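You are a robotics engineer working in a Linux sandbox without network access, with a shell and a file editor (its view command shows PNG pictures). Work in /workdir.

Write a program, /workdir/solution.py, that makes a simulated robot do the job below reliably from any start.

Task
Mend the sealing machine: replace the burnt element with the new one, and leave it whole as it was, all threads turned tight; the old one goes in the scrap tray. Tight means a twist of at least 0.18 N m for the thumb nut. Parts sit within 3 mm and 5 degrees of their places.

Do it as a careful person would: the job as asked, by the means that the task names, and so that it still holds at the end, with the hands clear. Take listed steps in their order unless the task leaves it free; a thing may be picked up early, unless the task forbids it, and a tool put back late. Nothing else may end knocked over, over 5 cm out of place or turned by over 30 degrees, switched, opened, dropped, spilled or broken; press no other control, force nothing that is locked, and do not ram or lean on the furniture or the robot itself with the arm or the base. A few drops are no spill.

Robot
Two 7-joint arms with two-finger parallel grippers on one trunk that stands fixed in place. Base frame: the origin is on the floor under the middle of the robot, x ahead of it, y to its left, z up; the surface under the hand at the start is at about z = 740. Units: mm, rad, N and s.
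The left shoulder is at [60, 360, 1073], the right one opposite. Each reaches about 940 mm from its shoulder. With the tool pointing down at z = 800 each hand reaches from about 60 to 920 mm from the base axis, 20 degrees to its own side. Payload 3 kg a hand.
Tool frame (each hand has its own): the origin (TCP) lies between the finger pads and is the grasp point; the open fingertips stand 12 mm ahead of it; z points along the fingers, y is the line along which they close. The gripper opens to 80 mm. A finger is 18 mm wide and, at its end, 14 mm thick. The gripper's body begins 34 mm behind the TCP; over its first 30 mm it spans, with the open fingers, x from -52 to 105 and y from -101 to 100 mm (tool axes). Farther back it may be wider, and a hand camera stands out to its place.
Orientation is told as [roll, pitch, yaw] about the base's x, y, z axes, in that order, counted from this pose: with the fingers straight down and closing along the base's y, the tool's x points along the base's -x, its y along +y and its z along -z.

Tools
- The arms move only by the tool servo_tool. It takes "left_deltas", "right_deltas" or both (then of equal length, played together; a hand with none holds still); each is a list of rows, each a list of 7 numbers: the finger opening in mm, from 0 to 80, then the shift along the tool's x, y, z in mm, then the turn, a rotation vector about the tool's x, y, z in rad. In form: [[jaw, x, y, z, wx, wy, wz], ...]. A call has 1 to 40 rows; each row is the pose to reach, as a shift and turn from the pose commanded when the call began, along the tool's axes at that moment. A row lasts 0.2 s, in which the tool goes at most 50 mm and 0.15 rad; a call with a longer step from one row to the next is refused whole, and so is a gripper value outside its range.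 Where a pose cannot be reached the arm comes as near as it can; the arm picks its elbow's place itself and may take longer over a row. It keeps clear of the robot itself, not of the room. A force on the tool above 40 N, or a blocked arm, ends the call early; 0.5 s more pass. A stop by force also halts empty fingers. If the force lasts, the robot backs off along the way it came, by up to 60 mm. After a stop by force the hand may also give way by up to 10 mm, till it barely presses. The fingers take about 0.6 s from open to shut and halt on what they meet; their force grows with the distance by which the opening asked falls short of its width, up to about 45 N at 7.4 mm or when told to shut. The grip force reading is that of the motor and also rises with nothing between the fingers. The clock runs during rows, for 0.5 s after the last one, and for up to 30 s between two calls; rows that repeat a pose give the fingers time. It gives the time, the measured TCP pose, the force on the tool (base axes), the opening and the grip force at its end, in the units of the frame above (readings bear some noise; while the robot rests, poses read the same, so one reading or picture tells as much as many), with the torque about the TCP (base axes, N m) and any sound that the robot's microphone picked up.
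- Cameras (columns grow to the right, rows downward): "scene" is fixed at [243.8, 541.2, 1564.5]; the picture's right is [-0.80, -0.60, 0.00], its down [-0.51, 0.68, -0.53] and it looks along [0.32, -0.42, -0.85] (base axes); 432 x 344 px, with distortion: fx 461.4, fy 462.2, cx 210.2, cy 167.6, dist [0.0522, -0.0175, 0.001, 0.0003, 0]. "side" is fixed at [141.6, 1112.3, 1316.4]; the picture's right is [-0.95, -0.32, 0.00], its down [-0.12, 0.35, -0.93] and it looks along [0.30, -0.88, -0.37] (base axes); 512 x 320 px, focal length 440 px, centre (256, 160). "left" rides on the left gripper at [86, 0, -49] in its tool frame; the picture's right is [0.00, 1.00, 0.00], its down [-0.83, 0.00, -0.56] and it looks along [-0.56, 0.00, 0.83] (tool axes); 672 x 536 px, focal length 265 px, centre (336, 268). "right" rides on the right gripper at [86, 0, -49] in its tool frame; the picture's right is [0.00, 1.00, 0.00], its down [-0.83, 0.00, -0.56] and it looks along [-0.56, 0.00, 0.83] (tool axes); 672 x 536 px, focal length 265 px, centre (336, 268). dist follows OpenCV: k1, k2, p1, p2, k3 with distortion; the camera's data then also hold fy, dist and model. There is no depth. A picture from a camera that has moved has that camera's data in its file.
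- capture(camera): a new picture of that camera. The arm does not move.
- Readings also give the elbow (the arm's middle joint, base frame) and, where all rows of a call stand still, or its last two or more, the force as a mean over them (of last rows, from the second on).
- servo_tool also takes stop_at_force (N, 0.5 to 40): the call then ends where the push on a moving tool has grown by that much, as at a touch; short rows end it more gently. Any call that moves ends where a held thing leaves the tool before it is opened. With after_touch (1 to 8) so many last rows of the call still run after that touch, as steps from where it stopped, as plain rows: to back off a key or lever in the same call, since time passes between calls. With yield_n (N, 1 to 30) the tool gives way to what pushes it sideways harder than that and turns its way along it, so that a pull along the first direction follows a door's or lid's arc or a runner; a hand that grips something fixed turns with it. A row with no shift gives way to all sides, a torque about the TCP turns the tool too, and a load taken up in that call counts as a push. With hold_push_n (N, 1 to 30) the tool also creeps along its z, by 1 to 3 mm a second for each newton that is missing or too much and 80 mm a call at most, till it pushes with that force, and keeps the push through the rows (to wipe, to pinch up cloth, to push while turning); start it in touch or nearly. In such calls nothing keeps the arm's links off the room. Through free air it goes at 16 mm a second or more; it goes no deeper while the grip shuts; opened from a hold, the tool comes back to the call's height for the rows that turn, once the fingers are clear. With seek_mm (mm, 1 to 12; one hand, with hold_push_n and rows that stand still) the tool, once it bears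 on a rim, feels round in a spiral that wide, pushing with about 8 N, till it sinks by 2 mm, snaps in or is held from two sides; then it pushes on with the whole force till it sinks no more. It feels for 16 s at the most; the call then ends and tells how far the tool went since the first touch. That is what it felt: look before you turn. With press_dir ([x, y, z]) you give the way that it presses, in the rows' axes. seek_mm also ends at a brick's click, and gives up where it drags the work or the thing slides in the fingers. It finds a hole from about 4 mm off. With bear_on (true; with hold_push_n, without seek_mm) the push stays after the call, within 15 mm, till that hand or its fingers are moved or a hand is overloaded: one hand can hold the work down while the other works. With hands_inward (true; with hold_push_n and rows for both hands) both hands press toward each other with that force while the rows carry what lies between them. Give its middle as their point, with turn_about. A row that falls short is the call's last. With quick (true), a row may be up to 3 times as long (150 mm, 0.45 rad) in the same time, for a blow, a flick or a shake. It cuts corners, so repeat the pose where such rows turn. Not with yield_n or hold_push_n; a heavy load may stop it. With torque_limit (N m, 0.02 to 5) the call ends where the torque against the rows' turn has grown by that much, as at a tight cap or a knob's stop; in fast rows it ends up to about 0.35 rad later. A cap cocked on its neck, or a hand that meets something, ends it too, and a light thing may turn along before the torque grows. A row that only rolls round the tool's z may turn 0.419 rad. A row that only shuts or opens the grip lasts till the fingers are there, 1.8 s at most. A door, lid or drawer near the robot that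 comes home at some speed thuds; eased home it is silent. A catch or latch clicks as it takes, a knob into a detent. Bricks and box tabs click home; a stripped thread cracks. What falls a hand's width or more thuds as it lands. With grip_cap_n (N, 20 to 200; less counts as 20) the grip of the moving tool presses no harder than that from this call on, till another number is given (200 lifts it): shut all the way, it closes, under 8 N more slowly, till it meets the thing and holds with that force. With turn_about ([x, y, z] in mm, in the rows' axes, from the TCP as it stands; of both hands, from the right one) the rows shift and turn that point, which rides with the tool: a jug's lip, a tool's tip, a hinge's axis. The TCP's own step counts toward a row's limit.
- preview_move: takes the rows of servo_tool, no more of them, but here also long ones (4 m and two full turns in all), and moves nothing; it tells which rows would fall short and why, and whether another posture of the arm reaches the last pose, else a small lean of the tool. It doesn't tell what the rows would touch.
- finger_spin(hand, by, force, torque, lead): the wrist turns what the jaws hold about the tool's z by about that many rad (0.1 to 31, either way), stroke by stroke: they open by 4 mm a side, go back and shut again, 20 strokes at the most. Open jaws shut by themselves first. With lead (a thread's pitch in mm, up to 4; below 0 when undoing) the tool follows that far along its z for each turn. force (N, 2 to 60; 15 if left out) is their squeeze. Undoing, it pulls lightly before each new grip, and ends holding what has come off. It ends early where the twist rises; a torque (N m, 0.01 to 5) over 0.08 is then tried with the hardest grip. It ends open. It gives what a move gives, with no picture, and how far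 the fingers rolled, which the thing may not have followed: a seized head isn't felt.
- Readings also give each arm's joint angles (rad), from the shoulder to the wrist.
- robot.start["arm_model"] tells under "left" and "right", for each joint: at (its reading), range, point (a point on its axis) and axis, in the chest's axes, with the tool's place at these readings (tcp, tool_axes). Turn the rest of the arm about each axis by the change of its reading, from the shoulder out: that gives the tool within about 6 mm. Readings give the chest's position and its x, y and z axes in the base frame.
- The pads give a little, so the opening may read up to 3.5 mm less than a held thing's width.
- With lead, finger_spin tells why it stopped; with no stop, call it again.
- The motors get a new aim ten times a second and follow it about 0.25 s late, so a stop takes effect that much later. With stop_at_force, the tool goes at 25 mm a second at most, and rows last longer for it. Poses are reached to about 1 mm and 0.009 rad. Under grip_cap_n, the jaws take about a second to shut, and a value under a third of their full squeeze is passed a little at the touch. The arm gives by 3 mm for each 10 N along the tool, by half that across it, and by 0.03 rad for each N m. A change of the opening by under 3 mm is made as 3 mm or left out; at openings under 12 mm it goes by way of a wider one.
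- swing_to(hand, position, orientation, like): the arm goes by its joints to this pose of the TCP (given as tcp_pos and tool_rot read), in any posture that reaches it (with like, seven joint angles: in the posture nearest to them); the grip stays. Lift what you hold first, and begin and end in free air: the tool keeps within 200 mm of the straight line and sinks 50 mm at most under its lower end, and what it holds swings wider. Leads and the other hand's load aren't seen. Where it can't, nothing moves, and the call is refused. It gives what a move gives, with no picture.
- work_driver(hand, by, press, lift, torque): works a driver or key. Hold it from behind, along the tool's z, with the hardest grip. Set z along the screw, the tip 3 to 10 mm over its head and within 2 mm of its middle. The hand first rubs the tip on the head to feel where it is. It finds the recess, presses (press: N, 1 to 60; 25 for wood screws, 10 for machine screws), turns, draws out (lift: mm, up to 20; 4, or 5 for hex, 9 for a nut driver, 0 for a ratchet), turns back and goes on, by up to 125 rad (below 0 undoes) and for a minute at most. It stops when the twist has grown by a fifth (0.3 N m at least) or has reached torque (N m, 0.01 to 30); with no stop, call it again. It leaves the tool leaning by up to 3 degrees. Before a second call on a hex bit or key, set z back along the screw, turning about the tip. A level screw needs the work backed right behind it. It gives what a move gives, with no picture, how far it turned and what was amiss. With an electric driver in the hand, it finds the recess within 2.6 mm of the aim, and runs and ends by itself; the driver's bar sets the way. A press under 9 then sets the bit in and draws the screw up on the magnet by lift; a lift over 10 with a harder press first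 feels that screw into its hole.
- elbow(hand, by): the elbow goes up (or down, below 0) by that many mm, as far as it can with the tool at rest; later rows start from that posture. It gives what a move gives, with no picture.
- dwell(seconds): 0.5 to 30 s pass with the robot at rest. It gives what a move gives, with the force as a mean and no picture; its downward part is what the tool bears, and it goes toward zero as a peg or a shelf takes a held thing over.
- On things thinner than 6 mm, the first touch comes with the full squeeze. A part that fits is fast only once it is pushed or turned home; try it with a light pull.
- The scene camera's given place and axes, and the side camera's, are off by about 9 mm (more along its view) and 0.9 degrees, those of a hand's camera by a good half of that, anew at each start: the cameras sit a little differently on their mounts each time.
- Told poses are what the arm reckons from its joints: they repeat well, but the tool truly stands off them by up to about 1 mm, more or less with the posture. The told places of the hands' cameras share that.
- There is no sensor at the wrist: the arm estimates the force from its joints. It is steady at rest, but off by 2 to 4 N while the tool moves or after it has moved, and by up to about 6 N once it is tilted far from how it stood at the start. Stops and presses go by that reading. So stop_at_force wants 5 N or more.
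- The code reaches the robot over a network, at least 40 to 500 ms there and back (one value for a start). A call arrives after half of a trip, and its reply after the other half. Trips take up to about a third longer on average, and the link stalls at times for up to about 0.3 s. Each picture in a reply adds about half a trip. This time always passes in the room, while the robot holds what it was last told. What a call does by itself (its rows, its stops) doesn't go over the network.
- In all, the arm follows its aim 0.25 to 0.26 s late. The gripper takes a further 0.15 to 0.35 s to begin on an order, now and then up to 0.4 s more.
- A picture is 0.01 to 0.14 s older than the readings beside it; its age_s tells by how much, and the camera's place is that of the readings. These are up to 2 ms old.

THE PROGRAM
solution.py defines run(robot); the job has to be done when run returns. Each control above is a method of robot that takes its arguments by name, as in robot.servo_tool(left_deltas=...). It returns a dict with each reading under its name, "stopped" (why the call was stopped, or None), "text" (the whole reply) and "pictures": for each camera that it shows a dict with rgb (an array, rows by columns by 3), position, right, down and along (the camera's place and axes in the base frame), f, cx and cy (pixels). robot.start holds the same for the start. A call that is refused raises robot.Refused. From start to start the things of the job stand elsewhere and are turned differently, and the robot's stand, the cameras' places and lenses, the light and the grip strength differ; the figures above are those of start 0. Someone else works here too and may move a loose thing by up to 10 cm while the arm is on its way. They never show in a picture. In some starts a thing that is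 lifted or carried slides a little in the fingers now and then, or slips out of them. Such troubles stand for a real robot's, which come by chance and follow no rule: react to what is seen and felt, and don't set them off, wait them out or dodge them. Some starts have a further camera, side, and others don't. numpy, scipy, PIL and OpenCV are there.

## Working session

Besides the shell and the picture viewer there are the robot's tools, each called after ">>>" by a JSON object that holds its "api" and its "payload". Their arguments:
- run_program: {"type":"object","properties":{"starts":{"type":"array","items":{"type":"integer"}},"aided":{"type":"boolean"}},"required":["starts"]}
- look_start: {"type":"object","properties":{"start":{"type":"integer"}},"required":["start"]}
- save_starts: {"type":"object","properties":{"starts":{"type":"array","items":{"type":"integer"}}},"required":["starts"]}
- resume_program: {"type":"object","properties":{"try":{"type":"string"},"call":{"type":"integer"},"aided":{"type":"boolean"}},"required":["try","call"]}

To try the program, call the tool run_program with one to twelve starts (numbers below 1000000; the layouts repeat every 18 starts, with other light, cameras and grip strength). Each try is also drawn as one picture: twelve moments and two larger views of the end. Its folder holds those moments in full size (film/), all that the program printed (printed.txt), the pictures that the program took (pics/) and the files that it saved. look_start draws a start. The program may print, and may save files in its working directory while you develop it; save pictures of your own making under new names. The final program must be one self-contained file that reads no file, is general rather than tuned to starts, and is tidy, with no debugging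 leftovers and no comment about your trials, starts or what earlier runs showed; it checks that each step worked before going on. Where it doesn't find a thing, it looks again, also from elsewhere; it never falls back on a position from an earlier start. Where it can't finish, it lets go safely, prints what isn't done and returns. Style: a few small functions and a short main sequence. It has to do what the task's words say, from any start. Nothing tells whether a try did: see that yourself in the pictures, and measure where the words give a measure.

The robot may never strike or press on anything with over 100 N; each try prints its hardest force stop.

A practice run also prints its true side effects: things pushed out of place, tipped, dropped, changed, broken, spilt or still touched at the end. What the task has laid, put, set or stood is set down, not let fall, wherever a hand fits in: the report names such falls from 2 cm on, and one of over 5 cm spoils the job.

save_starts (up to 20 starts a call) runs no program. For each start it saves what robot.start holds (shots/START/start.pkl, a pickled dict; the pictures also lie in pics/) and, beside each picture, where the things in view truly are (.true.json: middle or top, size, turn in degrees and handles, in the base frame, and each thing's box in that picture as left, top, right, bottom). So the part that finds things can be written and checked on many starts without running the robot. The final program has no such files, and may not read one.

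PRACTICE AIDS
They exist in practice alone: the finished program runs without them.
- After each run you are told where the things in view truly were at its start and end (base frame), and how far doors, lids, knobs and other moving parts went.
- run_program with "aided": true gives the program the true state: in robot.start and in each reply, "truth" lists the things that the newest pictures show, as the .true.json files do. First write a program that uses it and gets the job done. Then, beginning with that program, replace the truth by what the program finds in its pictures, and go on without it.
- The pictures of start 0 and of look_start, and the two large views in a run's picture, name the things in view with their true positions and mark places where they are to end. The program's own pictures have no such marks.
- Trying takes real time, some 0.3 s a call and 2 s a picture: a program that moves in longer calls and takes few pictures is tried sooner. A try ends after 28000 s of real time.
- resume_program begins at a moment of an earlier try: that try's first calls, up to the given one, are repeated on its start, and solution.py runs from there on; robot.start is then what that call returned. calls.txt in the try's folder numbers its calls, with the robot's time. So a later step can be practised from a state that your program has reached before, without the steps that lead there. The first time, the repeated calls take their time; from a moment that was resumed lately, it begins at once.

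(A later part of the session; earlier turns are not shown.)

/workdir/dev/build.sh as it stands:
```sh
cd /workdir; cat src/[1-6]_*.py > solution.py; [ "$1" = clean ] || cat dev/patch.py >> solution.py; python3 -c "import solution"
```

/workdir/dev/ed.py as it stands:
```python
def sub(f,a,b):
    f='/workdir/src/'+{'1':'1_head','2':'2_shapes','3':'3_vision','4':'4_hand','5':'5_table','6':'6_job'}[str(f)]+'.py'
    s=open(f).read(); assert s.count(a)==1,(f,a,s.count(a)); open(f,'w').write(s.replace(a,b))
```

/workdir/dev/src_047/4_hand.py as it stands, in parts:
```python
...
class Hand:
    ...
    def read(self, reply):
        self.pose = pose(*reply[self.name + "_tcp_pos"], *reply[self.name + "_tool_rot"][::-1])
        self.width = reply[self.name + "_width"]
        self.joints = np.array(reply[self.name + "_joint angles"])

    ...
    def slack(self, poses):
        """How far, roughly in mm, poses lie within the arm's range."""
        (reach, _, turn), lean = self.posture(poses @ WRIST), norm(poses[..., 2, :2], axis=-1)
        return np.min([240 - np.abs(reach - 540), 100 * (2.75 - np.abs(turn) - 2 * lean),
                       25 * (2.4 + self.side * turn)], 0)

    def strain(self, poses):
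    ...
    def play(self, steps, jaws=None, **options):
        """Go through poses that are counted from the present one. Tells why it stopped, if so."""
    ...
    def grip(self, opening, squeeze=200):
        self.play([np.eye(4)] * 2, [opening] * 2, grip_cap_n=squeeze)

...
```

```bash
cd /workdir; sh dev/build.sh; cat dev/patch.py; cat dev/res.sh; cat dev/xf.py; cat dev/lg.py; cat dev/ed.py; cat dev/lib.py
```

```text
# ---- development logging
import pickle, time, traceback
np.set_printoptions(suppress=True, precision=2, linewidth=200)
_S = np.array([1, 1, 1, 1e3, 1e3, 1e3]); _st = dict(n=0, calls=0, t=0, bench=None)
def _log(*a):
    with open('log.txt', 'a') as f: print(*a, file=f)
def _c(m): return ' '.join(f'{v:.1f}' for v in coords(m)[:3]) + ' | ' + ' '.join(f'{v:.0f}' for v in coords(m)[3:] * 1e3)
class _Robot:
    def __init__(s, r): s.r, s.start, s.Refused = r, r.start, r.Refused
    def servo_tool(s, **k):
        o = s.r.servo_tool(**k); _st['calls'] += 1; _st['t'] = o['time']; h = 'left' if 'left_deltas' in k else 'right'
        x = [l for l in o['text'].split('\n') if not l.startswith(('left', 'right', 'chest', 'time', 'stops so far', 'head pan'))]
        _log(f"  c{_st['calls']} t{o['time']:.0f} {h[0]} n{len(k[h+'_deltas'])}", {a: b for a, b in k.items() if 'deltas' not in a} or '', o[h+'_tcp_pos'], o[h+'_tool_rot'][::-1], 'w', o[h+'_width'], 'F', o[h+'_force'], 'Tz', o[h+'_wrist_torque'][2], 'j3', o[h+'_joint angles'][2], 'ey', round(o[h+'_elbow'][1]), ('X ' + ' '.join(x)[:200]) if ''.join(x) else '')
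        return o
    def swing_to(s, **k):
        h = k['hand']
        try: o = s.r.swing_to(**k)
        except s.Refused as e: _log('!! REFUSED swing', k, e); raise
        _st['calls'] += 1
        x = [l for l in o['text'].split('\n') if not l.startswith(('left', 'right', 'chest', 'time', 'stops so far', 'head pan'))]
        _log(f"  c{_st['calls']} t{o['time']:.0f} {h[0]} swing", o[h+'_tcp_pos'], 'j3', o[h+'_joint angles'][2], 'ey', round(o[h+'_elbow'][1]), ('X ' + ' '.join(x)[:200]) if ''.join(x) else ''); return o
    def finger_spin(s, **k):
        o = s.r.finger_spin(**k); _st['calls'] += 1; h = k['hand']
        x = [l for l in o['text'].split('\n') if not l.startswith(('left', 'right', 'chest', 'time', 'stops so far', 'head pan'))]
        _log(f"  c{_st['calls']} t{o['time']:.0f} {h[0]} spin", o[h+'_tcp_pos'], o[h+'_tool_rot'][2], 'X ' + ' '.join(x)[:200]); return o
    def dwell(s, **k): _st['calls'] += 1; return s.r.dwell(**k)
    def capture(s, **k):
        o = s.r.capture(**k); _st['calls'] += 1; _st['truth'] = o.get('truth'); return o
_look = Hand.look
def look(self):
    v = _look(self); _st['n'] += 1; v.n = _st['n']; b = _st['bench']
    pic = dict(rgb=cv2.imencode('.png', v.rgb)[1], f=v.focal, cx=v.centre[0], cy=v.centre[1], position=v.told[:3, 3], right=v.told[:3, 0], down=v.told[:3, 1], along=v.told[:3, 2])
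    pickle.dump(dict(pic=pic, pose=self.pose, width=self.width, mount=self.mount, cast=self.cast, truth=_st['truth'], hand=self.name, state=_state(b)), open(f'v{v.n}.pkl', 'wb'))
    _log(f"LOOK v{v.n} c{_st['calls']} {self.name}", _c(self.pose)); return v
Hand.look = look
def _all(b): return [b.machine, b.tray, b.rest, *b.parts]
def _state(b):
    return dict(v2=1, things=[(None if t.carrier is None else t.carrier.name, None if t.offset is None else t.offset.tolist()) for t in _all(b)], grip=b.old.grip.tolist(), astray=[p.astray for p in b.parts], lying=[p.lying for p in b.parts], front=[h.front.tolist() for h in b.hands],
                hands=[(h.mount.tolist(), list(map(float, h.cast)), h.bracket.tolist(), float(h.jaw)) for h in b.hands])
_fit = fit
def fit(views, guess, pieces, spread, others=()):
    p, q = _fit(views, guess, pieces, spread, others); view = views[0]
    if spread is FALLEN or len(views) > 1 and spread is LYING or (spread is SLID or spread is ASKEW) and q < .6: return p, q
    name = [t.name for t in _all(_st['bench']) if t.solids is pieces[0][1]][-1]
    _log(f"   FIT v{view.n} {name} s{spread[0]:.0f} q{q:.2f} at", _c(p), ' d', _c(inv(guess) @ p)); return p, q
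def _traced(name):
    f = getattr(Bench, name)
    def g(self, *a):
        _st['bench'] = self
        _log(f"== {name} {getattr(a[0], 'name', '') if a else ''} c{_st['calls']} t{_st['t']:.0f} cpu{time.process_time():.0f}")
        if name in ('park', 'scrap', 'refit', 'tighten'): pickle.dump(_state(self), open(f"s{_st['calls']}.pkl", 'wb'))
        try: return f(self, *a)
        except Trouble as e: _log('!! TROUBLE', name, e); raise
        finally:
            if a and isinstance(a[0], Part) and a[0].offset is not None: _log('   ->', name, getattr(a[0].carrier, 'name', None), _c(a[0].offset))
    g.__name__ = name; setattr(Bench, name, g)
for _n in 'survey calibrate park scrap refit take tighten retrieve set_down drag topple turn_over look_round'.split(): _traced(_n)
_run = run
def run(robot):
    try: _run(_Robot(robot))
    except Exception: _log(traceback.format_exc()); raise
    _log('END', _st['t'], _st['calls'], time.process_time())
# usage: res.sh statefile skip count [extra.py]
cd /workdir; cat src/[1-6]_*.py dev/patch.py > solution.py; python3 -c "print('STATE =',repr(open('$1','rb').read())); print('SKIP, COUNT = $2, $3')" >> solution.py; cat dev/xr.py $4 >> solution.py; python3 -c "import solution"
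_sf=Bench.spot_fallen
def spot_fallen(self,views,part):
    t0=time.process_time(); r=_sf(self,views,part)
    ts=[t for t in (_st['truth'] or []) if t['name']==part.name and 'centre' in t]
    _log('## FALLEN',r,part.name,'lying',part.lying,f'v{views[0].n}',_c(part.pose@pose(*(part.low+part.high)/2)),'true',[(t['centre'],t['yaw'],t['tilt']) for t in ts],f'{time.process_time()-t0:.0f}s'); return r
Bench.spot_fallen=spot_fallen
import sys,re
# lg.py RUN MODE FROM TO ; modes: s steps, f fits and contacts, a all
run=sys.argv[1]; mode=sys.argv[2] if len(sys.argv)>2 else 'f'; a=int(sys.argv[3]) if len(sys.argv)>3 else 0; b=int(sys.argv[4]) if len(sys.argv)>4 else 10**9
c=0
for l in open(f'/workdir/runs/{run}/log.txt'):
    l=l.rstrip(); m=re.search(r'\bc(\d+)\b',l)
    if m: c=int(m[1])
    if not a<=c<=b: continue
    if l.startswith('  c'):
        if mode!='a' and not (' X ' in l or 'stop_at' in l or 'hold_push' in l or 'grip_cap' in l): continue
        l=re.sub(r"[\[\],{}']",'',l).replace('stop_at_force:','saf').replace('grip_cap_n:','cap').replace('the force on the tool changed by as much as was asked','touch')
        l=re.sub(r'; the comm.*','',l); l=re.sub(r' Tz \S+ j3 \S+ ey -?\d+','',l); l=re.sub(r'stopped in row (\d+) \(\w+ hand\):',r'r\1',l); l=re.sub(r' t\d+ ',' ',l)[:170]
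    if l.startswith('LOOK') and mode!='a': continue
    if mode=='s' and ('FIT' in l or l.startswith('  c')): continue
    m=re.search(r'FIT.* s20 q(\S+)',l)
    if m and float(m[1])<.45: continue
    print(re.sub(' +',' ',l.replace('FIT ','')))
def sub(f,a,b):
    f='/workdir/src/'+{'1':'1_head','2':'2_shapes','3':'3_vision','4':'4_hand','5':'5_table','6':'6_job'}[str(f)]+'.py'
    s=open(f).read(); assert s.count(a)==1,(f,a,s.count(a)); open(f,'w').write(s.replace(a,b))
import sys,glob,pickle,types
for f in sorted(glob.glob('/workdir/src/[1-6]_*.py')): exec(compile(open(f).read(),f,'exec'))
np.set_printoptions(suppress=True,precision=2,linewidth=170)
S=np.array([1,1,1,1e3,1e3,1e3])
def loadv(f,mount=np.eye(4),w=80,cast=(0,0)):
    d=pickle.load(open('/workdir/runs/'+f+'.pkl','rb'))
    P=d['pose'] if 'pose' in d else np.block([[d['R']@np.diag([-1,1,-1]),d['p'][:,None]],[0,0,0,1]])
    h=types.SimpleNamespace(pose=P,width=d.get('width',w),mount=d.get('mount',mount),cast=np.array(d.get('cast',cast),float))
    h.bracket=inv(P)@camera_pose(d['pic'])
    if d['pic']['rgb'].ndim<3: d['pic']['rgb']=cv2.imdecode(d['pic']['rgb'],1)
    v=View(d['pic'],h); v.truth=d.get('truth'); v.d=d; return v
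def draw(v,bodies,others=(),z=2,crop=True):
    pts=v.project(v.outline(bodies,others)[0])[0]; im=v.rgb[...,::-1]
    lo,hi=(np.maximum(pts.min(0)-12,0).astype(int),np.minimum(pts.max(0)+12,[672,536]).astype(int)) if crop else (np.array([0,0]),np.array([672,536]))
    im=cv2.resize(im[lo[1]:hi[1],lo[0]:hi[0]],None,fx=z,fy=z,interpolation=cv2.INTER_CUBIC)
    for q in (pts-lo+.5)*z-.5: cv2.circle(im,(int(q[0]*16),int(q[1]*16)),14,(0,255,0),-1,cv2.LINE_AA,4)
    return im[::-1,::-1]
def tile(ims,W=2000,out='/workdir/v.png'):
    rows=[];cur=[];w=0
    for im in ims:
        if w+im.shape[1]>W and cur: rows.append(cur); cur=[]; w=0
        cur.append(im); w+=im.shape[1]
    rows.append(cur); W=max(sum(i.shape[1] for i in r) for r in rows); o_=[]
    for r in rows:
        h=max(i.shape[0] for i in r); o=np.zeros((h,W,3),np.uint8); x=0
        for i in r: o[:i.shape[0],x:x+i.shape[1]]=i; x+=i.shape[1]
        o_.append(o)
    cv2.imwrite(out,np.vstack(o_))
def tr(v,name): return [t for t in v.truth if t['name']==name and 'centre' in t]
WHOLE=[(pose(),MACHINE),(pose(),COVER),(pose(z=2),FRAME),(pose(117,0,5),NUT),(pose(-117,0,5),NUT),(pose(z=13,yaw=np.pi),ARM)]
def fake():
    d={}
    for h in ('left','right'): d.update({h+'_tcp_pos':[400,0,1000],h+'_tool_rot':[0,0,0],h+'_width':80,h+'_wrist_torque':[0,0,0],h+'_joint angles':[0]*7})
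    d['pictures']={h:dict(position=[0,0,0],right=[1,0,0],down=[0,1,0],along=[0,0,1]) for h in ('left','right')}
    return types.SimpleNamespace(start=d)
def allof(b): return [b.machine,b.tray,b.rest,*b.parts]
def restore(b,st):
    who={'left':b.hands[0],'right':b.hands[1],'machine':b.machine,None:None}
    for t,(c,o) in zip(allof(b),st['things']): t.carrier=who[c]; t.offset=None if o is None else np.array(o)
    b.old.grip=np.array(st['grip'])
    for p,a,l in zip(b.parts,st.get('astray',[False]*9),st.get('lying',[0]*9)): p.lay(l); p.astray=a
    for h,f in zip(b.hands,st.get('front',[])): h.front=np.array(f)
    for h,(m,c,br,j) in zip(b.hands,st['hands']): h.mount,h.cast,h.bracket,h.jaw=np.array(m),np.array(c),np.array(br),j
def lb(run,n):
    v=loadv(f'{run}/v{n}'); b=Bench(fake()); restore(b,v.d['state']); h=b.hands[v.d['hand']=='right']; h.pose,h.width=v.d['pose'],v.d['width']; v.hand=h; v.n=n; return b,v
def show(b,v,things,z=1,crop=False):
    return draw(v,[(t.pose,t.solids) for t in things],[(t.pose,t.solids) for t in b.known() if t not in things],z=z,crop=crop)
def c(m): return ' '.join(f'{v:.1f}' for v in coords(m)[:3]) + ' | ' + ' '.join(f'{v:.0f}' for v in coords(m)[3:] * 1e3)
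```

>>> {"api": "run_program", "payload": {"starts": [113]}}

```text
start 113: the program ran to its end; ended at 1561 s after 631 calls; force stops 0; side effects: none; picture: runs/048_start113/film.png
truly, at the start (base frame, mm): sealing machine middle [416.0, 94.0, 795.0], turned -98.0 degrees; new element middle [379.0, 352.0, 760.0], turned -20.0 degrees; tape cover middle [424.0, 113.0, 804.0], turned -98.0 degrees; clamp frame middle [424.0, 113.0, 805.0], turned -98.0 degrees; press arm middle [423.0, 100.0, 834.0], turned -98.0 degrees; thumb nut middle [440.0, 229.0, 809.0], turned -98.0 degrees; thumb nut middle [408.0, -3.0, 809.0], turned -98.0 degrees; burnt element middle [424.0, 113.0, 802.0], turned -98.0 degrees; scrap tray top [450.0, -226.0, 744.0], turned 67.0 degrees; spares rest middle [379.0, 352.0, 748.0], turned -110.0 degrees; leaflet middle [723.0, 23.0, 873.0], turned -85.0 degrees; scrap tray middle [450.0, -226.0, 752.0], turned -113.0 degrees; tea towel middle [574.0, 619.0, 763.0], its own corners [[637.0, 721.0, 774.0], [522.0, 703.0, 741.0], [567.0, 572.0, 798.0], [671.0, 556.0, 745.0]], 26% lying open
truly, at the end (base frame, mm): sealing machine middle [416.0, 95.0, 795.0], turned -98.0 degrees; new element middle [425.0, 114.0, 802.0], turned 82.0 degrees; tape cover middle [426.0, 113.0, 804.0], turned -98.0 degrees; clamp frame middle [426.0, 114.0, 805.0], turned -98.0 degrees; press arm middle [423.0, 100.0, 834.0], turned -98.0 degrees; thumb nut middle [441.0, 230.0, 809.0], turned 56.0 degrees; thumb nut middle [408.0, -2.0, 808.0], turned -29.0 degrees; burnt element middle [448.0, -226.0, 748.0], turned 157.0 degrees; scrap tray top [450.0, -226.0, 744.0], turned 67.0 degrees; spares rest middle [379.0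, 352.0, 748.0], turned -110.0 degrees; scrap tray middle [450.0, -226.0, 752.0], turned -113.0 degrees
Trying again: a part slipped out of the right hand.
```

```bash
cd /workdir; python3 dev/lg.py 048_start113 s | head -120; ls runs/048_start113/s*.pkl; cat dev/xr.py
```

```text
== survey c0 t0 cpu0
== calibrate left c3 t0 cpu1
== calibrate right c16 t28 cpu12
== park press arm c31 t76 cpu34
== take press arm c32 t76 cpu35
 -> take right 4.8 0.0 -26.1 | 0 0 -0
== set_down press arm c45 t108 cpu38
 -> set_down None 661.5 -349.8 740.0 | 737 0 0
 -> park None 661.7 -349.6 739.9 | 740 -6 -0
== park thumb nut c65 t146 cpu40
== take thumb nut c69 t154 cpu40
 -> take right 0.0 0.0 -14.5 | -0 0 0
== set_down thumb nut c99 t297 cpu43
 -> set_down None 409.6 -349.0 740.0 | 1579 0 0
 -> park None 410.2 -347.8 740.0 | 1579 0 0
== park thumb nut c112 t322 cpu43
== take thumb nut c116 t328 cpu44
 -> take left -0.0 0.0 -14.5 | 0 0 0
== set_down thumb nut c142 t465 cpu46
 -> set_down None 410.0 429.2 740.0 | 604 0 0
 -> park None 410.0 428.3 740.0 | 604 -0 0
== park clamp frame c153 t489 cpu47
== take clamp frame c156 t493 cpu47
 -> take left 27.8 0.0 -14.3 | 0 0 -0
== set_down clamp frame c173 t522 cpu50
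 -> set_down None 803.7 371.8 740.0 | -928 0 0
 -> park None 803.6 371.8 740.3 | -930 -1 -0
== park tape cover c193 t563 cpu55
== take tape cover c197 t570 cpu55
 -> take left -0.2 0.0 -15.8 | -0 0 0
== set_down tape cover c214 t598 cpu58
 -> set_down None 623.3 317.8 740.0 | -379 0 0
 -> park None 622.3 316.8 739.9 | -381 -0 -0
== scrap burnt element c227 t627 cpu59
== take burnt element c231 t633 cpu59
!! TROUBLE take a part slipped out of the right hand
 -> take right -0.2 0.0 -14.3 | 0 0 0
!! TROUBLE scrap a part slipped out of the right hand
 -> scrap right -0.2 0.0 -14.3 | 0 0 0
== scrap burnt element c244 t656 cpu60
== look_round burnt element c249 t666 cpu61
 -> look_round machine -0.4 -0.3 0.3 | 3138 -2 -33
== take burnt element c262 t691 cpu79
 -> take right 0.2 0.0 -15.0 | 0 0 0
== set_down burnt element c282 t742 cpu82
 -> set_down None 449.0 -226.5 744.0 | -401 0 0
 -> scrap None 449.1 -225.8 744.0 | -402 -0 -0
== refit new element c297 t769 cpu83
== take new element c304 t779 cpu84
 -> take left 12.0 0.0 -14.4 | 0 0 -0
== set_down new element c318 t807 cpu84
 -> set_down machine 0.0 -0.0 0.0 | 0 0 0
 -> refit machine 0.0 0.0 0.0 | 0 0 0
== refit tape cover c340 t841 cpu85
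== take tape cover c348 t856 cpu87
 -> take left 0.2 0.0 -16.1 | 0 0 -0
== set_down tape cover c363 t888 cpu87
 -> set_down machine 0.0 0.0 0.0 | -0 0 0
 -> refit machine 0.0 0.0 0.0 | 0 0 0
== refit clamp frame c377 t910 cpu89
== take clamp frame c385 t926 cpu90
 -> take left 28.4 0.0 -14.0 | 0 0 -0
== set_down clamp frame c401 t958 cpu91
 -> set_down machine -0.0 -0.0 2.0 | 0 0 0
 -> refit machine 0.0 0.0 2.0 | 0 0 0
== refit thumb nut c419 t989 cpu95
== take thumb nut c427 t1004 cpu96
 -> take left -0.0 0.0 -14.5 | 0 0 -0
== set_down thumb nut c445 t1038 cpu97
 -> set_down machine -117.0 0.0 5.0 | 0 0 0
 -> refit machine -117.0 0.0 5.0 | 0 0 0
== refit thumb nut c467 t1153 cpu98
== take thumb nut c475 t1166 cpu100
 -> take right 0.0 0.0 -14.5 | 0 0 -0
== set_down thumb nut c492 t1197 cpu100
 -> set_down machine 117.0 0.0 5.0 | 3142 0 0
 -> refit machine 117.0 0.0 5.0 | 3142 0 0
== tighten thumb nut c518 t1315 cpu102
 -> tighten machine 117.0 0.0 5.0 | 3142 0 0
== tighten thumb nut c553 t1401 cpu103
 -> tighten machine -117.0 0.0 5.0 | 0 0 0
== refit press arm c577 t1459 cpu105
== take press arm c586 t1473 cpu106
 -> take right 4.9 0.0 -25.4 | -0 0 -0
== set_down press arm c600 t1505 cpu109
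 -> set_down machine 0.0 0.0 13.0 | 3142 0 0
 -> refit machine 0.0 0.0 13.0 | 3142 0 0
END 1560.9 631 110.200224251
runs/048_start113/s112.pkl
runs/048_start113/s153.pkl
runs/048_start113/s193.pkl
runs/048_start113/s227.pkl
runs/048_start113/s244.pkl
runs/048_start113/s297.pkl
runs/048_start113/s31.pkl
runs/048_start113/s340.pkl
runs/048_start113/s377.pkl
runs/048_start113/s419.pkl
runs/048_start113/s467.pkl
runs/048_start113/s518.pkl
runs/048_start113/s553.pkl
runs/048_start113/s577.pkl
runs/048_start113/s65.pkl

# resume from a saved state: skip SKIP steps, do COUNT steps
def _restore(b):
    st=pickle.loads(STATE); _st['bench']=b
    who={'left':b.hands[0],'right':b.hands[1],'machine':b.machine,None:None}
    for t,(c,o) in zip(_all(b),st['things']): t.carrier=who[c]; t.offset=None if o is None else np.array(o)
    for h,(m,c,br,j) in zip(b.hands,st['hands']): h.mount,h.cast,h.bracket,h.jaw=np.array(m),np.array(c),np.array(br),j
    for h in b.hands:
        if 'v2' not in st and abs(h.bracket[0,3]+86)<2: h.bracket[:2,3]=-86,0
    for p,a in zip(b.parts,st.get('astray',[False]*9)): p.astray=a
    for p,a in zip(b.parts,st.get('lying',[0]*9)):
        p.lay(a)
        if p.offset is not None and p.pose[2,2]<0: p.put(level(p.pose,TABLE)); p.astray=True
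    for h,f in zip(b.hands,st.get('front',[[480,300,900],[480,-250,900]])): h.front=np.array(f)
    if any(p.astray for p in b.parts):
        h=[p.hand for p in b.parts if p.astray][0]; b.withdraw(); b.chart=Chart(h.look(),b.known())
Bench.survey=_restore
_persist=persist; _k=[0]
def persist(action,*a,**k):
    if action.__name__ in ('park','scrap','refit','tighten','clamp'):
        _k[0]+=1
        if not SKIP<_k[0]<=SKIP+COUNT: return
    return _persist(action,*a,**k)
_run2=run
def run(robot):
    robot.start['pictures']={h:dict(position=[0,0,0],right=[1,0,0],down=[0,1,0],along=[0,0,1]) for h in ('left','right')}
    _run2(robot)
```

View /workdir/runs/048_start113/film.png

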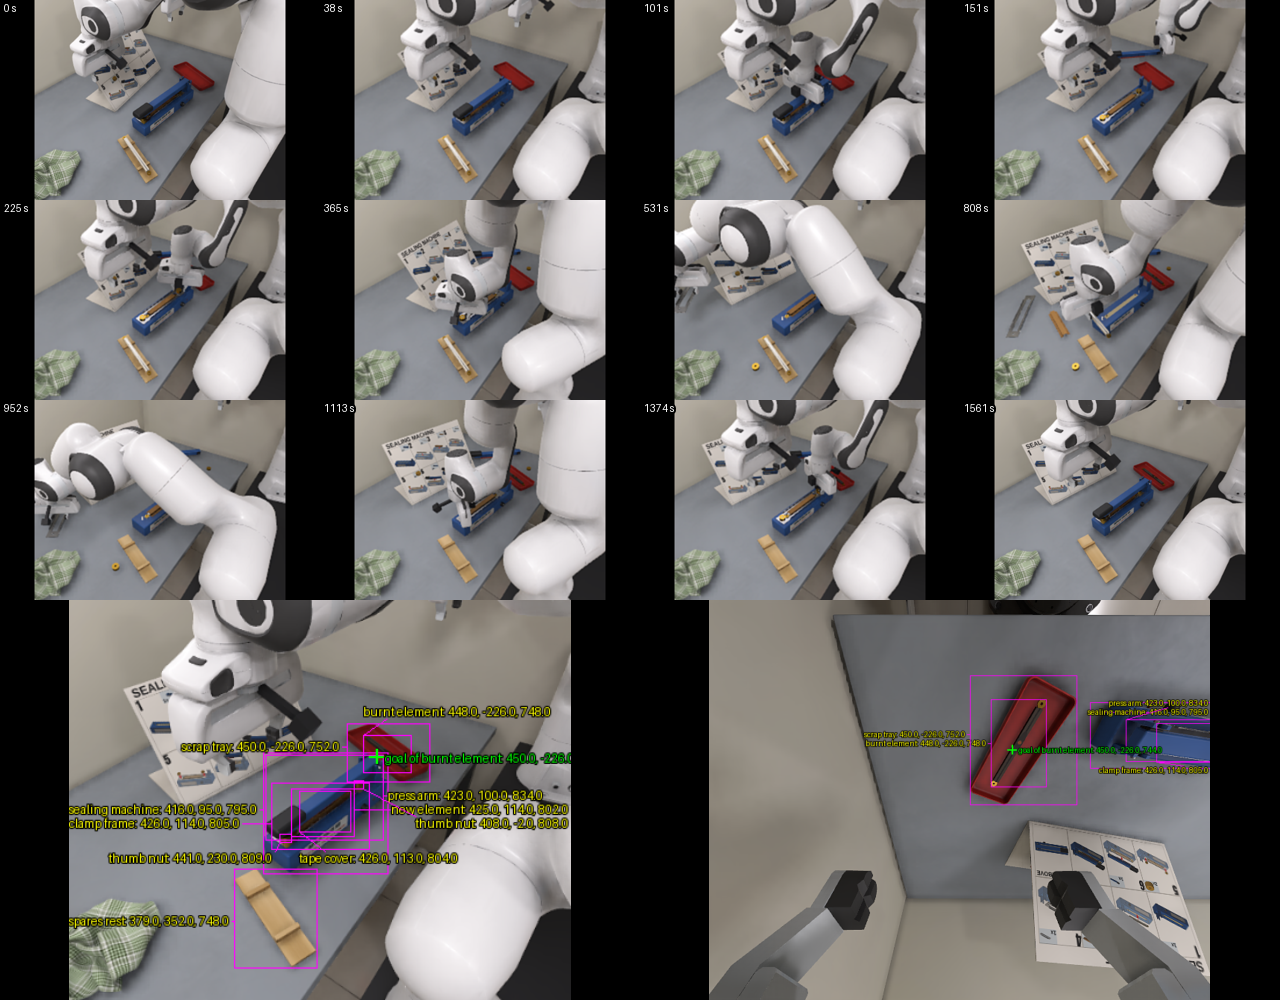

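```bash
cd /workdir; sed -n 355,430p runs/047_start113/calls.txt; wc -l runs/047_start113/calls.txt; sed -n 370,390p runs/048_start113/calls.txt
```

```text
355 840.0 s swing_to
356 840.1 s capture
357 843.1 s servo_tool
358 846.2 s swing_to
359 848.3 s servo_tool
360 848.4 s capture
361 852.1 s swing_to
362 853.9 s servo_tool
363 856.0 s swing_to
364 856.1 s capture
365 858.9 s servo_tool
366 861.1 s servo_tool
367 864.0 s servo_tool
368 864.1 s capture
369 865.7 s servo_tool
370 867.4 s servo_tool
371 867.5 s capture
372 870.3 s servo_tool
373 873.1 s servo_tool
374 875.1 s swing_to
375 876.5 s servo_tool
376 876.6 s capture
377 880.3 s swing_to
378 882.1 s servo_tool
379 884.2 s swing_to
380 884.4 s capture
381 887.1 s servo_tool
382 889.3 s servo_tool
383 892.2 s servo_tool
384 892.3 s capture
385 897.0 s servo_tool
386 898.9 s swing_to
387 899.0 s capture
388 901.8 s swing_to
389 904.6 s servo_tool
390 905.9 s swing_to
391 906.0 s capture
392 909.0 s servo_tool
393 911.6 s servo_tool
394 912.9 s swing_to
395 915.7 s servo_tool
396 915.9 s capture
397 918.8 s servo_tool
398 921.5 s servo_tool
399 924.3 s servo_tool
400 924.5 s capture
401 944.6 s servo_tool
402 948.6 s servo_tool
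403 951.7 s servo_tool
404 953.1 s servo_tool
405 956.9 s servo_tool
406 958.9 s swing_to
407 960.3 s servo_tool
408 960.5 s capture
409 963.2 s swing_to
410 966.0 s servo_tool
411 967.3 s swing_to
412 967.5 s capture
413 970.4 s servo_tool
414 973.1 s servo_tool
415 974.3 s swing_to
416 977.2 s servo_tool
417 977.3 s capture
418 980.2 s servo_tool
419 982.9 s servo_tool
420 985.8 s servo_tool
421 985.9 s capture
422 1005.8 s servo_tool
423 1009.8 s servo_tool
424 1012.9 s servo_tool
425 1014.3 s servo_tool
426 1018.2 s servo_tool
427 1020.1 s swing_to
428 1021.5 s servo_tool
429 1021.7 s capture
430 1024.4 s swing_to
638 runs/047_start113/calls.txt
370 902.5 s servo_tool
371 903.8 s servo_tool
372 905.4 s servo_tool
373 907.3 s servo_tool
374 908.9 s swing_to
375 910.1 s servo_tool
376 911.7 s swing_to
377 911.9 s capture
378 914.9 s servo_tool
379 918.0 s swing_to
380 919.8 s servo_tool
381 920.0 s capture
382 923.7 s swing_to
383 925.5 s servo_tool
384 927.6 s swing_to
385 927.7 s capture
386 930.5 s servo_tool
387 932.7 s servo_tool
388 935.5 s servo_tool
389 935.7 s capture
390 937.4 s servo_tool
```

```bash
cd /workdir; python3 - <<'E'
exec(open('dev/ed.py').read())
sub(4,"""        return np.min([240 - np.abs(reach - 540), 100 * (2.75 - np.abs(turn) - 2 * lean),
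                       25 * (2.4 + self.side * turn)], 0)
""","""        return np.min([240 - np.abs(reach - 540), 5 * (780 - reach),
                       100 * (2.75 - np.abs(turn) - 2 * lean), 25 * (2.4 + self.side * turn)], 0)
""")
E
sh dev/res.sh runs/048_start113/s377.pkl 8 1 dev/xf.py
```

```text
(no output)
```

>>> {"api": "resume_program", "payload": {"try": "047_start113", "call": 387}}

```text
start 113: the program ran to its end; ended at 899 s after 2 calls; force stops 0; side effects: none; picture: runs/049_start113/film.png
truly, at the start (base frame, mm): sealing machine middle [416.0, 94.0, 795.0], turned -98.0 degrees; new element middle [379.0, 352.0, 760.0], turned -20.0 degrees; tape cover middle [424.0, 113.0, 804.0], turned -98.0 degrees; clamp frame middle [424.0, 113.0, 805.0], turned -98.0 degrees; press arm middle [423.0, 100.0, 834.0], turned -98.0 degrees; thumb nut middle [440.0, 229.0, 809.0], turned -98.0 degrees; thumb nut middle [408.0, -3.0, 809.0], turned -98.0 degrees; burnt element middle [424.0, 113.0, 802.0], turned -98.0 degrees; scrap tray top [450.0, -226.0, 744.0], turned 67.0 degrees; spares rest middle [379.0, 352.0, 748.0], turned -110.0 degrees; leaflet middle [723.0, 23.0, 873.0], turned -85.0 degrees; scrap tray middle [450.0, -226.0, 752.0], turned -113.0 degrees; tea towel middle [574.0, 619.0, 763.0], its own corners [[637.0, 721.0, 774.0], [522.0, 703.0, 741.0], [567.0, 572.0, 798.0], [671.0, 556.0, 745.0]], 26% lying open
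truly, at the end (base frame, mm): sealing machine middle [416.0, 95.0, 795.0], turned -98.0 degrees; new element middle [425.0, 114.0, 802.0], turned 82.0 degrees; tape cover middle [424.0, 114.0, 804.0], turned -98.0 degrees; clamp frame middle [892.0, 356.0, 745.0], turned -53.0 degrees; press arm middle [652.0, -359.0, 763.0], turned -138.0 degrees; thumb nut middle [386.0, 435.0, 746.0], turned 10.0 degrees; thumb nut middle [410.0, -349.0, 746.0], turned 55.0 degrees; burnt element middle [449.0, -226.0, 748.0], turned 157.0 degrees; scrap tray top [450.0, -226.0, 744.0], turned 67.0 degrees; spares rest middle [379.0, 352.0, 748.0], turned -110.0 degrees; scrap tray middle [450.0, -226.0, 752.0], turned -113.0 degrees
Stopped: 88.0 is not a number from 0 to 80. Not done: park the press arm, park the thumb nut, park the thumb nut, park the clamp frame, park the tape cover, scrap the burnt element, refit the new element, refit the tape cover, clamp the clamp frame, refit the thumb nut, refit the thumb nut, tighten the thumb nut, tighten the thumb nut, refit the press arm.
The hands are not clear: 88.0 is not a number from 0 to 80.
```

```bash
cd /workdir; python3 - <<'E'
exec(open('dev/ed.py').read())
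sub(4,"self.play([np.eye(4)] * 2, [opening] * 2, grip_cap_n=squeeze)","self.play([np.eye(4)] * 2, [min(opening, 80)] * 2, grip_cap_n=squeeze)")
E
sh dev/res.sh runs/048_start113/s377.pkl 8 1 dev/xf.py; grep -n "jaw" src/*.py
```

```text
src/4_hand.py:21:        self.jaw, self.mount, self.cast = 80, np.eye(4), np.zeros(2)
src/4_hand.py:57:    def play(self, steps, jaws=None, **options):
src/4_hand.py:59:        jaws = jaws or [self.jaw] * len(steps)
src/4_hand.py:61:        options[self.name + "_deltas"] = np.c_[jaws, shifts * TO_TOOL].tolist()
src/4_hand.py:63:        self.jaw = jaws[-1]
src/4_hand.py:158:        self.jaw = self.width
src/6_job.py:255:            if hand.jaw < hand.width - 2:
src/6_job.py:259:            if hand.jaw < 80:
src/6_job.py:280:        hand.jaw = opening
```

>>> {"api": "resume_program", "payload": {"try": "047_start113", "call": 387}}

```text
start 113: the program ran to its end; ended at 1121 s after 101 calls; force stops 0; side effects: none; picture: runs/050_start113/film.png
truly, at the start (base frame, mm): sealing machine middle [416.0, 94.0, 795.0], turned -98.0 degrees; new element middle [379.0, 352.0, 760.0], turned -20.0 degrees; tape cover middle [424.0, 113.0, 804.0], turned -98.0 degrees; clamp frame middle [424.0, 113.0, 805.0], turned -98.0 degrees; press arm middle [423.0, 100.0, 834.0], turned -98.0 degrees; thumb nut middle [440.0, 229.0, 809.0], turned -98.0 degrees; thumb nut middle [408.0, -3.0, 809.0], turned -98.0 degrees; burnt element middle [424.0, 113.0, 802.0], turned -98.0 degrees; scrap tray top [450.0, -226.0, 744.0], turned 67.0 degrees; spares rest middle [379.0, 352.0, 748.0], turned -110.0 degrees; leaflet middle [723.0, 23.0, 873.0], turned -85.0 degrees; scrap tray middle [450.0, -226.0, 752.0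], turned -113.0 degrees; tea towel middle [574.0, 619.0, 763.0], its own corners [[637.0, 721.0, 774.0], [522.0, 703.0, 741.0], [567.0, 572.0, 798.0], [671.0, 556.0, 745.0]], 26% lying open
truly, at the end (base frame, mm): sealing machine middle [416.0, 95.0, 795.0], turned -98.0 degrees; new element middle [425.0, 114.0, 802.0], turned 82.0 degrees; tape cover middle [424.0, 114.0, 804.0], turned -98.0 degrees; clamp frame middle [424.0, 114.0, 805.0], turned -98.0 degrees; press arm middle [652.0, -359.0, 763.0], turned -138.0 degrees; thumb nut middle [386.0, 435.0, 746.0], turned 10.0 degrees; thumb nut middle [410.0, -349.0, 746.0], turned 55.0 degrees; burnt element middle [449.0, -226.0, 748.0], turned 157.0 degrees; scrap tray top [450.0, -226.0, 744.0], turned 67.0 degrees; spares rest middle [379.0, 352.0, 748.0], turned -110.0 degrees; scrap tray middle [450.0, -226.0, 752.0], turned -113.0 degrees
Trying again: the clamp frame is not where it was.
```

```bash
cd /workdir; python3 dev/lg.py 050_start113 a 10 75 | cut -c1-150
```

```text
 c10 l n11 786.7 395.3 900.6 -0.928 0.003 0.004 w 80.0 F -1.4 -0.9 -0.1
LOOK v4 c11 left 786.7 395.3 900.6 | -928 3 4
 v4 clamp frame s3 q0.03 at 803.2 370.3 740.3 | -928 -1 -0 d 0.9 -1.2 0.0 | 2 0 0
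 v4 clamp frame s20 q0.67 at 893.2 355.2 740.0 | 2221 4 -3 d 1.4 -0.1 0.0 | 21 4 -3
!! TROUBLE take the clamp frame is not where it was
 -> take None 893.2 355.2 740.0 | -921 -4 3
!! TROUBLE refit the clamp frame is not where it was
 -> refit None 893.2 355.2 740.0 | -921 -4 3
== refit clamp frame c11 t917 cpu4
== park clamp frame c11 t917 cpu4
 c12 l n11 420.2 299.6 900.8 -0.928 0.002 0.002 w 80.0 F -0.2 -0.2 -0.3
 c13 l swing 385.9 340.2 1110.1 j3 0.003 ey 368
LOOK v5 c14 left 385.9 340.2 1110.1 | 5 -1 -0
== look_round clamp frame c14 t922 cpu5
 c15 l swing 420.1 300.2 899.6 j3 0.45 ey 325
 c16 l n11 802.2 414.4 949.9 -1.01 0.0 0.0 w 80.0 F -0.7 0.1 0.6
 c17 l swing 802.3 414.3 949.8 j3 0.009 ey 381
LOOK v6 c18 left 802.3 414.3 949.8 | -1012 -2 -2
 c19 l n11 420.3 298.9 899.8 -1.012 0.0 0.0 w 80.0 F -0.2 0.7 0.5
 c20 l n10 420.0 299.7 899.6 -0.007 0.0 0.002 w 80.0 F -0.2 -0.5 0.9
 c21 l swing 420.1 299.6 900.0 j3 0.014 ey 357
 c22 l n11 793.4 355.6 949.6 -0.007 0.002 0.0 w 80.0 F 0.2 0.6 -1.0
LOOK v7 c23 left 793.4 355.6 949.6 | -7 2 0
 c24 l n11 419.8 299.9 899.3 -0.007 0.0 0.002 w 80.0 F 0.4 -1.2 0.9
 c25 l n10 420.0 299.8 899.8 0.993 0.0 0.002 w 80.0 F 0.1 -1.3 -0.1
 c26 l n11 807.0 388.7 950.5 1.0 0.0 -0.003 w 80.0 F -0.4 0.0 -0.4
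LOOK v8 c27 left 807.0 388.7 950.5 | 1000 0 -3
 v6 clamp frame s3 q0.66 at 891.5 355.3 742.2 | 2222 -1 1 d 0.0 0.0 0.1 | 0 -0 0
## FALLEN True clamp frame lying 0 v6 891.5 355.3 747.3 | 2222 -1 1 true [] 19s
 -> look_round None 891.5 355.3 742.2 | 2222 -1 1
== take clamp frame c27 t950 cpu24
== retrieve clamp frame c27 t950 cpu24
 c28 l n11 419.5 301.5 900.3 1.0 -0.002 -0.002 w 80.0 F 0.1 -0.1 0.0
 c29 l n17 420.1 299.7 900.2 -0.923 -0.3 -0.003 w 80.0 F 0.2 -0.6 -0.5
 c30 l swing 420.5 300.0 900.1 j3 -0.435 ey 396
 c31 l n13 864.0 390.6 900.4 -0.92 -0.3 -0.004 w 80.0 F -0.6 -0.1 0.2
 c32 l swing 864.3 390.7 900.2 j3 0.148 ey 401
 c33 l n3 861.4 394.3 880.2 -0.92 -0.299 0.003 w 67.9 F 0.5 -0.8 0.0
 c34 l n6 862.5 394.3 819.4 -0.922 -0.305 0.0 w 67.9 F -0.4 -0.9 0.9
 c35 l n24 saf 8 872.7 379.1 755.8 -0.92 -0.297 -0.002 w 67.9 F -0.5 0.0 1.2
 c36 l n2 cap 200 872.6 379.0 755.9 -0.92 -0.297 -0.002 w 47.6 F -0.4 -0.3 0.7
 c37 l n6 saf 18 872.4 379.0 758.5 -0.92 -0.295 -0.002 w 47.6 F -1.3 -0.3 -0.8
 c38 l n9 872.5 379.3 777.9 -0.92 -0.295 -0.002 w 47.6 F 0.0 0.3 -1.9
 c39 l n7 872.5 379.3 900.2 -0.92 -0.295 -0.002 w 47.6 F 0.3 -0.5 -1.4
LOOK v9 c40 left 872.5 379.3 900.2 | -920 -295 -2
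 v9 clamp frame s2 q0.56 at 891.4 355.2 885.7 | -915 -0 -2 d 0.7 0.5 -0.4 | 5 -5 0
 -> retrieve left 25.1 0.5 -22.8 | 6 295 2
 -> take left 25.1 0.5 -22.8 | 6 295 2
== set_down clamp frame c40 t1001 cpu29
 c41 l n5 773.0 408.3 900.0 -0.695 -0.204 0.002 w 47.6 F 0.2 -0.8 -1.4
LOOK v10 c42 left 773.0 408.3 900.0 | -695 -204 2
 v10 clamp frame s2 q0.58 at 795.8 390.1 882.7 | -688 91 3 d -0.1 0.1 0.0 | 1 0 0
 c43 l n26 saf 10 773.3 407.9 781.1 -0.693 -0.201 -0.007 w 47.6 F 0.1 0.2 -0.5
LOOK v11 c44 left 773.3 407.9 781.1 | -693 -201 -7
 v11 clamp frame s2 q0.56 at 795.9 389.6 763.8 | -690 93 -8 d -0.0 -0.0 0.1 | -1 -1 -2
 c45 l n4 saf 10 773.2 407.9 775.4 -0.686 -0.194 0.003 w 47.6 F 0.2 0.0 -0.7
 c46 l n3 773.3 407.9 775.8 -0.695 -0.192 0.004 w 47.6 F 0.4 0.2 -0.2
 c47 l n32 saf 6 773.6 407.9 755.4 -0.695 -0.196 0.003 w 47.6 F -0.8 0.4 1.3 X r26 touch
 c48 l n2 cap 200 773.6 407.9 755.4 -0.695 -0.196 0.003 w 57.7 F -0.2 0.3 0.6
 c49 l n5 768.4 411.3 784.2 -0.695 -0.196 0.003 w 57.7 F -0.7 0.2 -0.5
 -> set_down None 797.2 388.8 740.0 | -687 0 0
 c50 l n10 768.2 411.4 900.6 -0.695 -0.196 0.003 w 57.7 F -0.1 -0.8 -0.1
 c51 l n4 775.4 406.3 899.6 -0.684 0.003 0.003 w 57.7 F -0.2 0.4 -0.1
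LOOK v12 c52 left 775.4 406.3 899.6 | -684 3 3
 v12 clamp frame s3 q0.80 at 795.5 388.2 740.1 | -695 -0 -0 d -0.9 -1.5 0.1 | -8 -0 -0
 v12 clamp frame s3 q0.80 at 795.6 388.2 740.3 | -695 -0 -0 d 0.0 -0.0 0.1 | 0 -0 -0
 -> park None 795.6 388.2 740.3 | -695 -0 -0
 c53 l n11 420.2 300.8 900.1 -0.684 0.0 0.003 w 57.7 F 0.2 -0.3 1.0
 c54 l swing 385.9 339.8 1110.4 j3 0.003 ey 369
 c55 l n2 cap 200 386.1 339.6 1110.4 0.0 0.002 0.0 w 79.6 F -1.2 0.1 -0.4
LOOK v13 c56 left 386.1 339.6 1110.4 | 0 2 0
 c57 l swing 420.3 299.9 900.4 j3 0.506 ey 321
 c58 l n6 428.3 140.9 900.3 -1.714 -0.003 0.004 w 79.6 F -0.7 0.4 -0.9
 c59 l swing 428.4 141.1 900.2 j3 0.147 ey 323
LOOK v14 c60 left 428.4 141.1 900.2 | -1714 -5 4
 v14 machine s3 q0.83 at 424.4 113.8 798.0 | -1719 -0 1 d -0.0 -0.2 0.0 | -2 -0 1
 v14 machine s1 q0.89 at 424.6 113.8 798.0 | -1717 -0 0 d -0.0 0.2 0.0 | 1 -0 -0
 v14 machine s3 q0.84 at 424.4 113.8 798.1 | -1719 -0 1 d 0.0 -0.2 0.1 | -2 -0 1
 v14 machine s1 q0.90 at 424.6 113.8 798.1 | -1717 -1 0 d -0.0 0.2 -0.0 | 2 -0 -0
== take clamp frame c60 t1043 cpu34
 c61 l n6 419.9 299.8 900.4 -1.714 -0.005 0.004 w 79.6 F -0.5 0.2 -0.6
 c62 l n10 420.1 299.9 900.3 -0.696 0.003 0.004 w 79.6 F -1.4 0.9 -0.4
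 c63 l n11 774.1 406.6 899.4 -0.696 0.002 0.002 w 79.6 F -1.4 0.7 -0.2
LOOK v15 c64 left 774.1 406.6 899.4 | -696 2 2
 v15 clamp frame s3 q0.81 at 795.9 388.7 740.4 | -694 -0 -0 d -0.1 0.6 0.1 | 1 0 -0
 v15 clamp frame s3 q0.79 at 795.9 388.7 740.6 | -694 -0 -0 d 0.0 -0.0 0.1 | 0 0 -0
 c65 l n3 773.7 406.2 880.5 -0.696 -0.003 -0.003 w 67.5 F -0.4 -0.1 0.9
 c66 l n5 774.4 406.9 821.9 -0.696 -0.003 -0.003 w 67.5 F -0.2 0.6 0.4
LOOK v16 c67 left 774.4 406.9 821.9 | -696 -3 -3
 v16 clamp frame s3 q0.79 at 796.1 389.2 740.6 | -696 -1 -0 d -0.1 0.5 0.0 | -1 -1 0
 c68 l n25 saf 8 775.2 407.1 754.4 -0.689 0.002 -0.002 w 67.5 F -1.6 -0.3 0.4
LOOK v17 c69 left 775.2 407.1 754.4 | -689 2 -2
 v17 clamp frame s3 q0.60 at 796.2 389.3 741.0 | -695 -1 -1 d 0.0 0.1 0.4 | 1 0 -0
 v17 clamp frame s4 q0.67 at 796.3 389.2 741.0 | -695 -4 -22 d 0.1 0.2 0.4 | 1 -4 -22
 c70 l n3 774.4 406.7 754.7 -0.698 0.002 -0.002 w 67.5 F -0.9 0.0 0.8
 c71 l n3 774.8 408.0 754.6 -0.698 0.002 -0.002 w 67.5 F -0.3 -0.9 0.7
 c72 l n3 775.2 407.3 754.5 -0.689 0.002 -0.002 w 67.5 F -1.0 -0.5 0.9
 c73 l n3 774.3 406.6 754.4 -0.698 0.002 -0.002 w 67.5 F -0.1 0.8 0.4
 c74 l n3 775.3 407.2 754.4 -0.698 0.002 -0.002 w 67.5 F -0.2 0.6 -0.1
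 c75 l n2 cap 200 775.0 407.4 754.5 -0.693 0.002 0.0 w 47.6 F -0.3 -0.7 -0.2
```

```bash
cd /workdir; sh dev/build.sh; cat dev/xf.py >> solution.py; python3 -c "import solution"; df -h /workdir | tail -1; du -sh runs
```

```text
/dev/vda        252G   11G   71G  14% /
9.0G	runs
```

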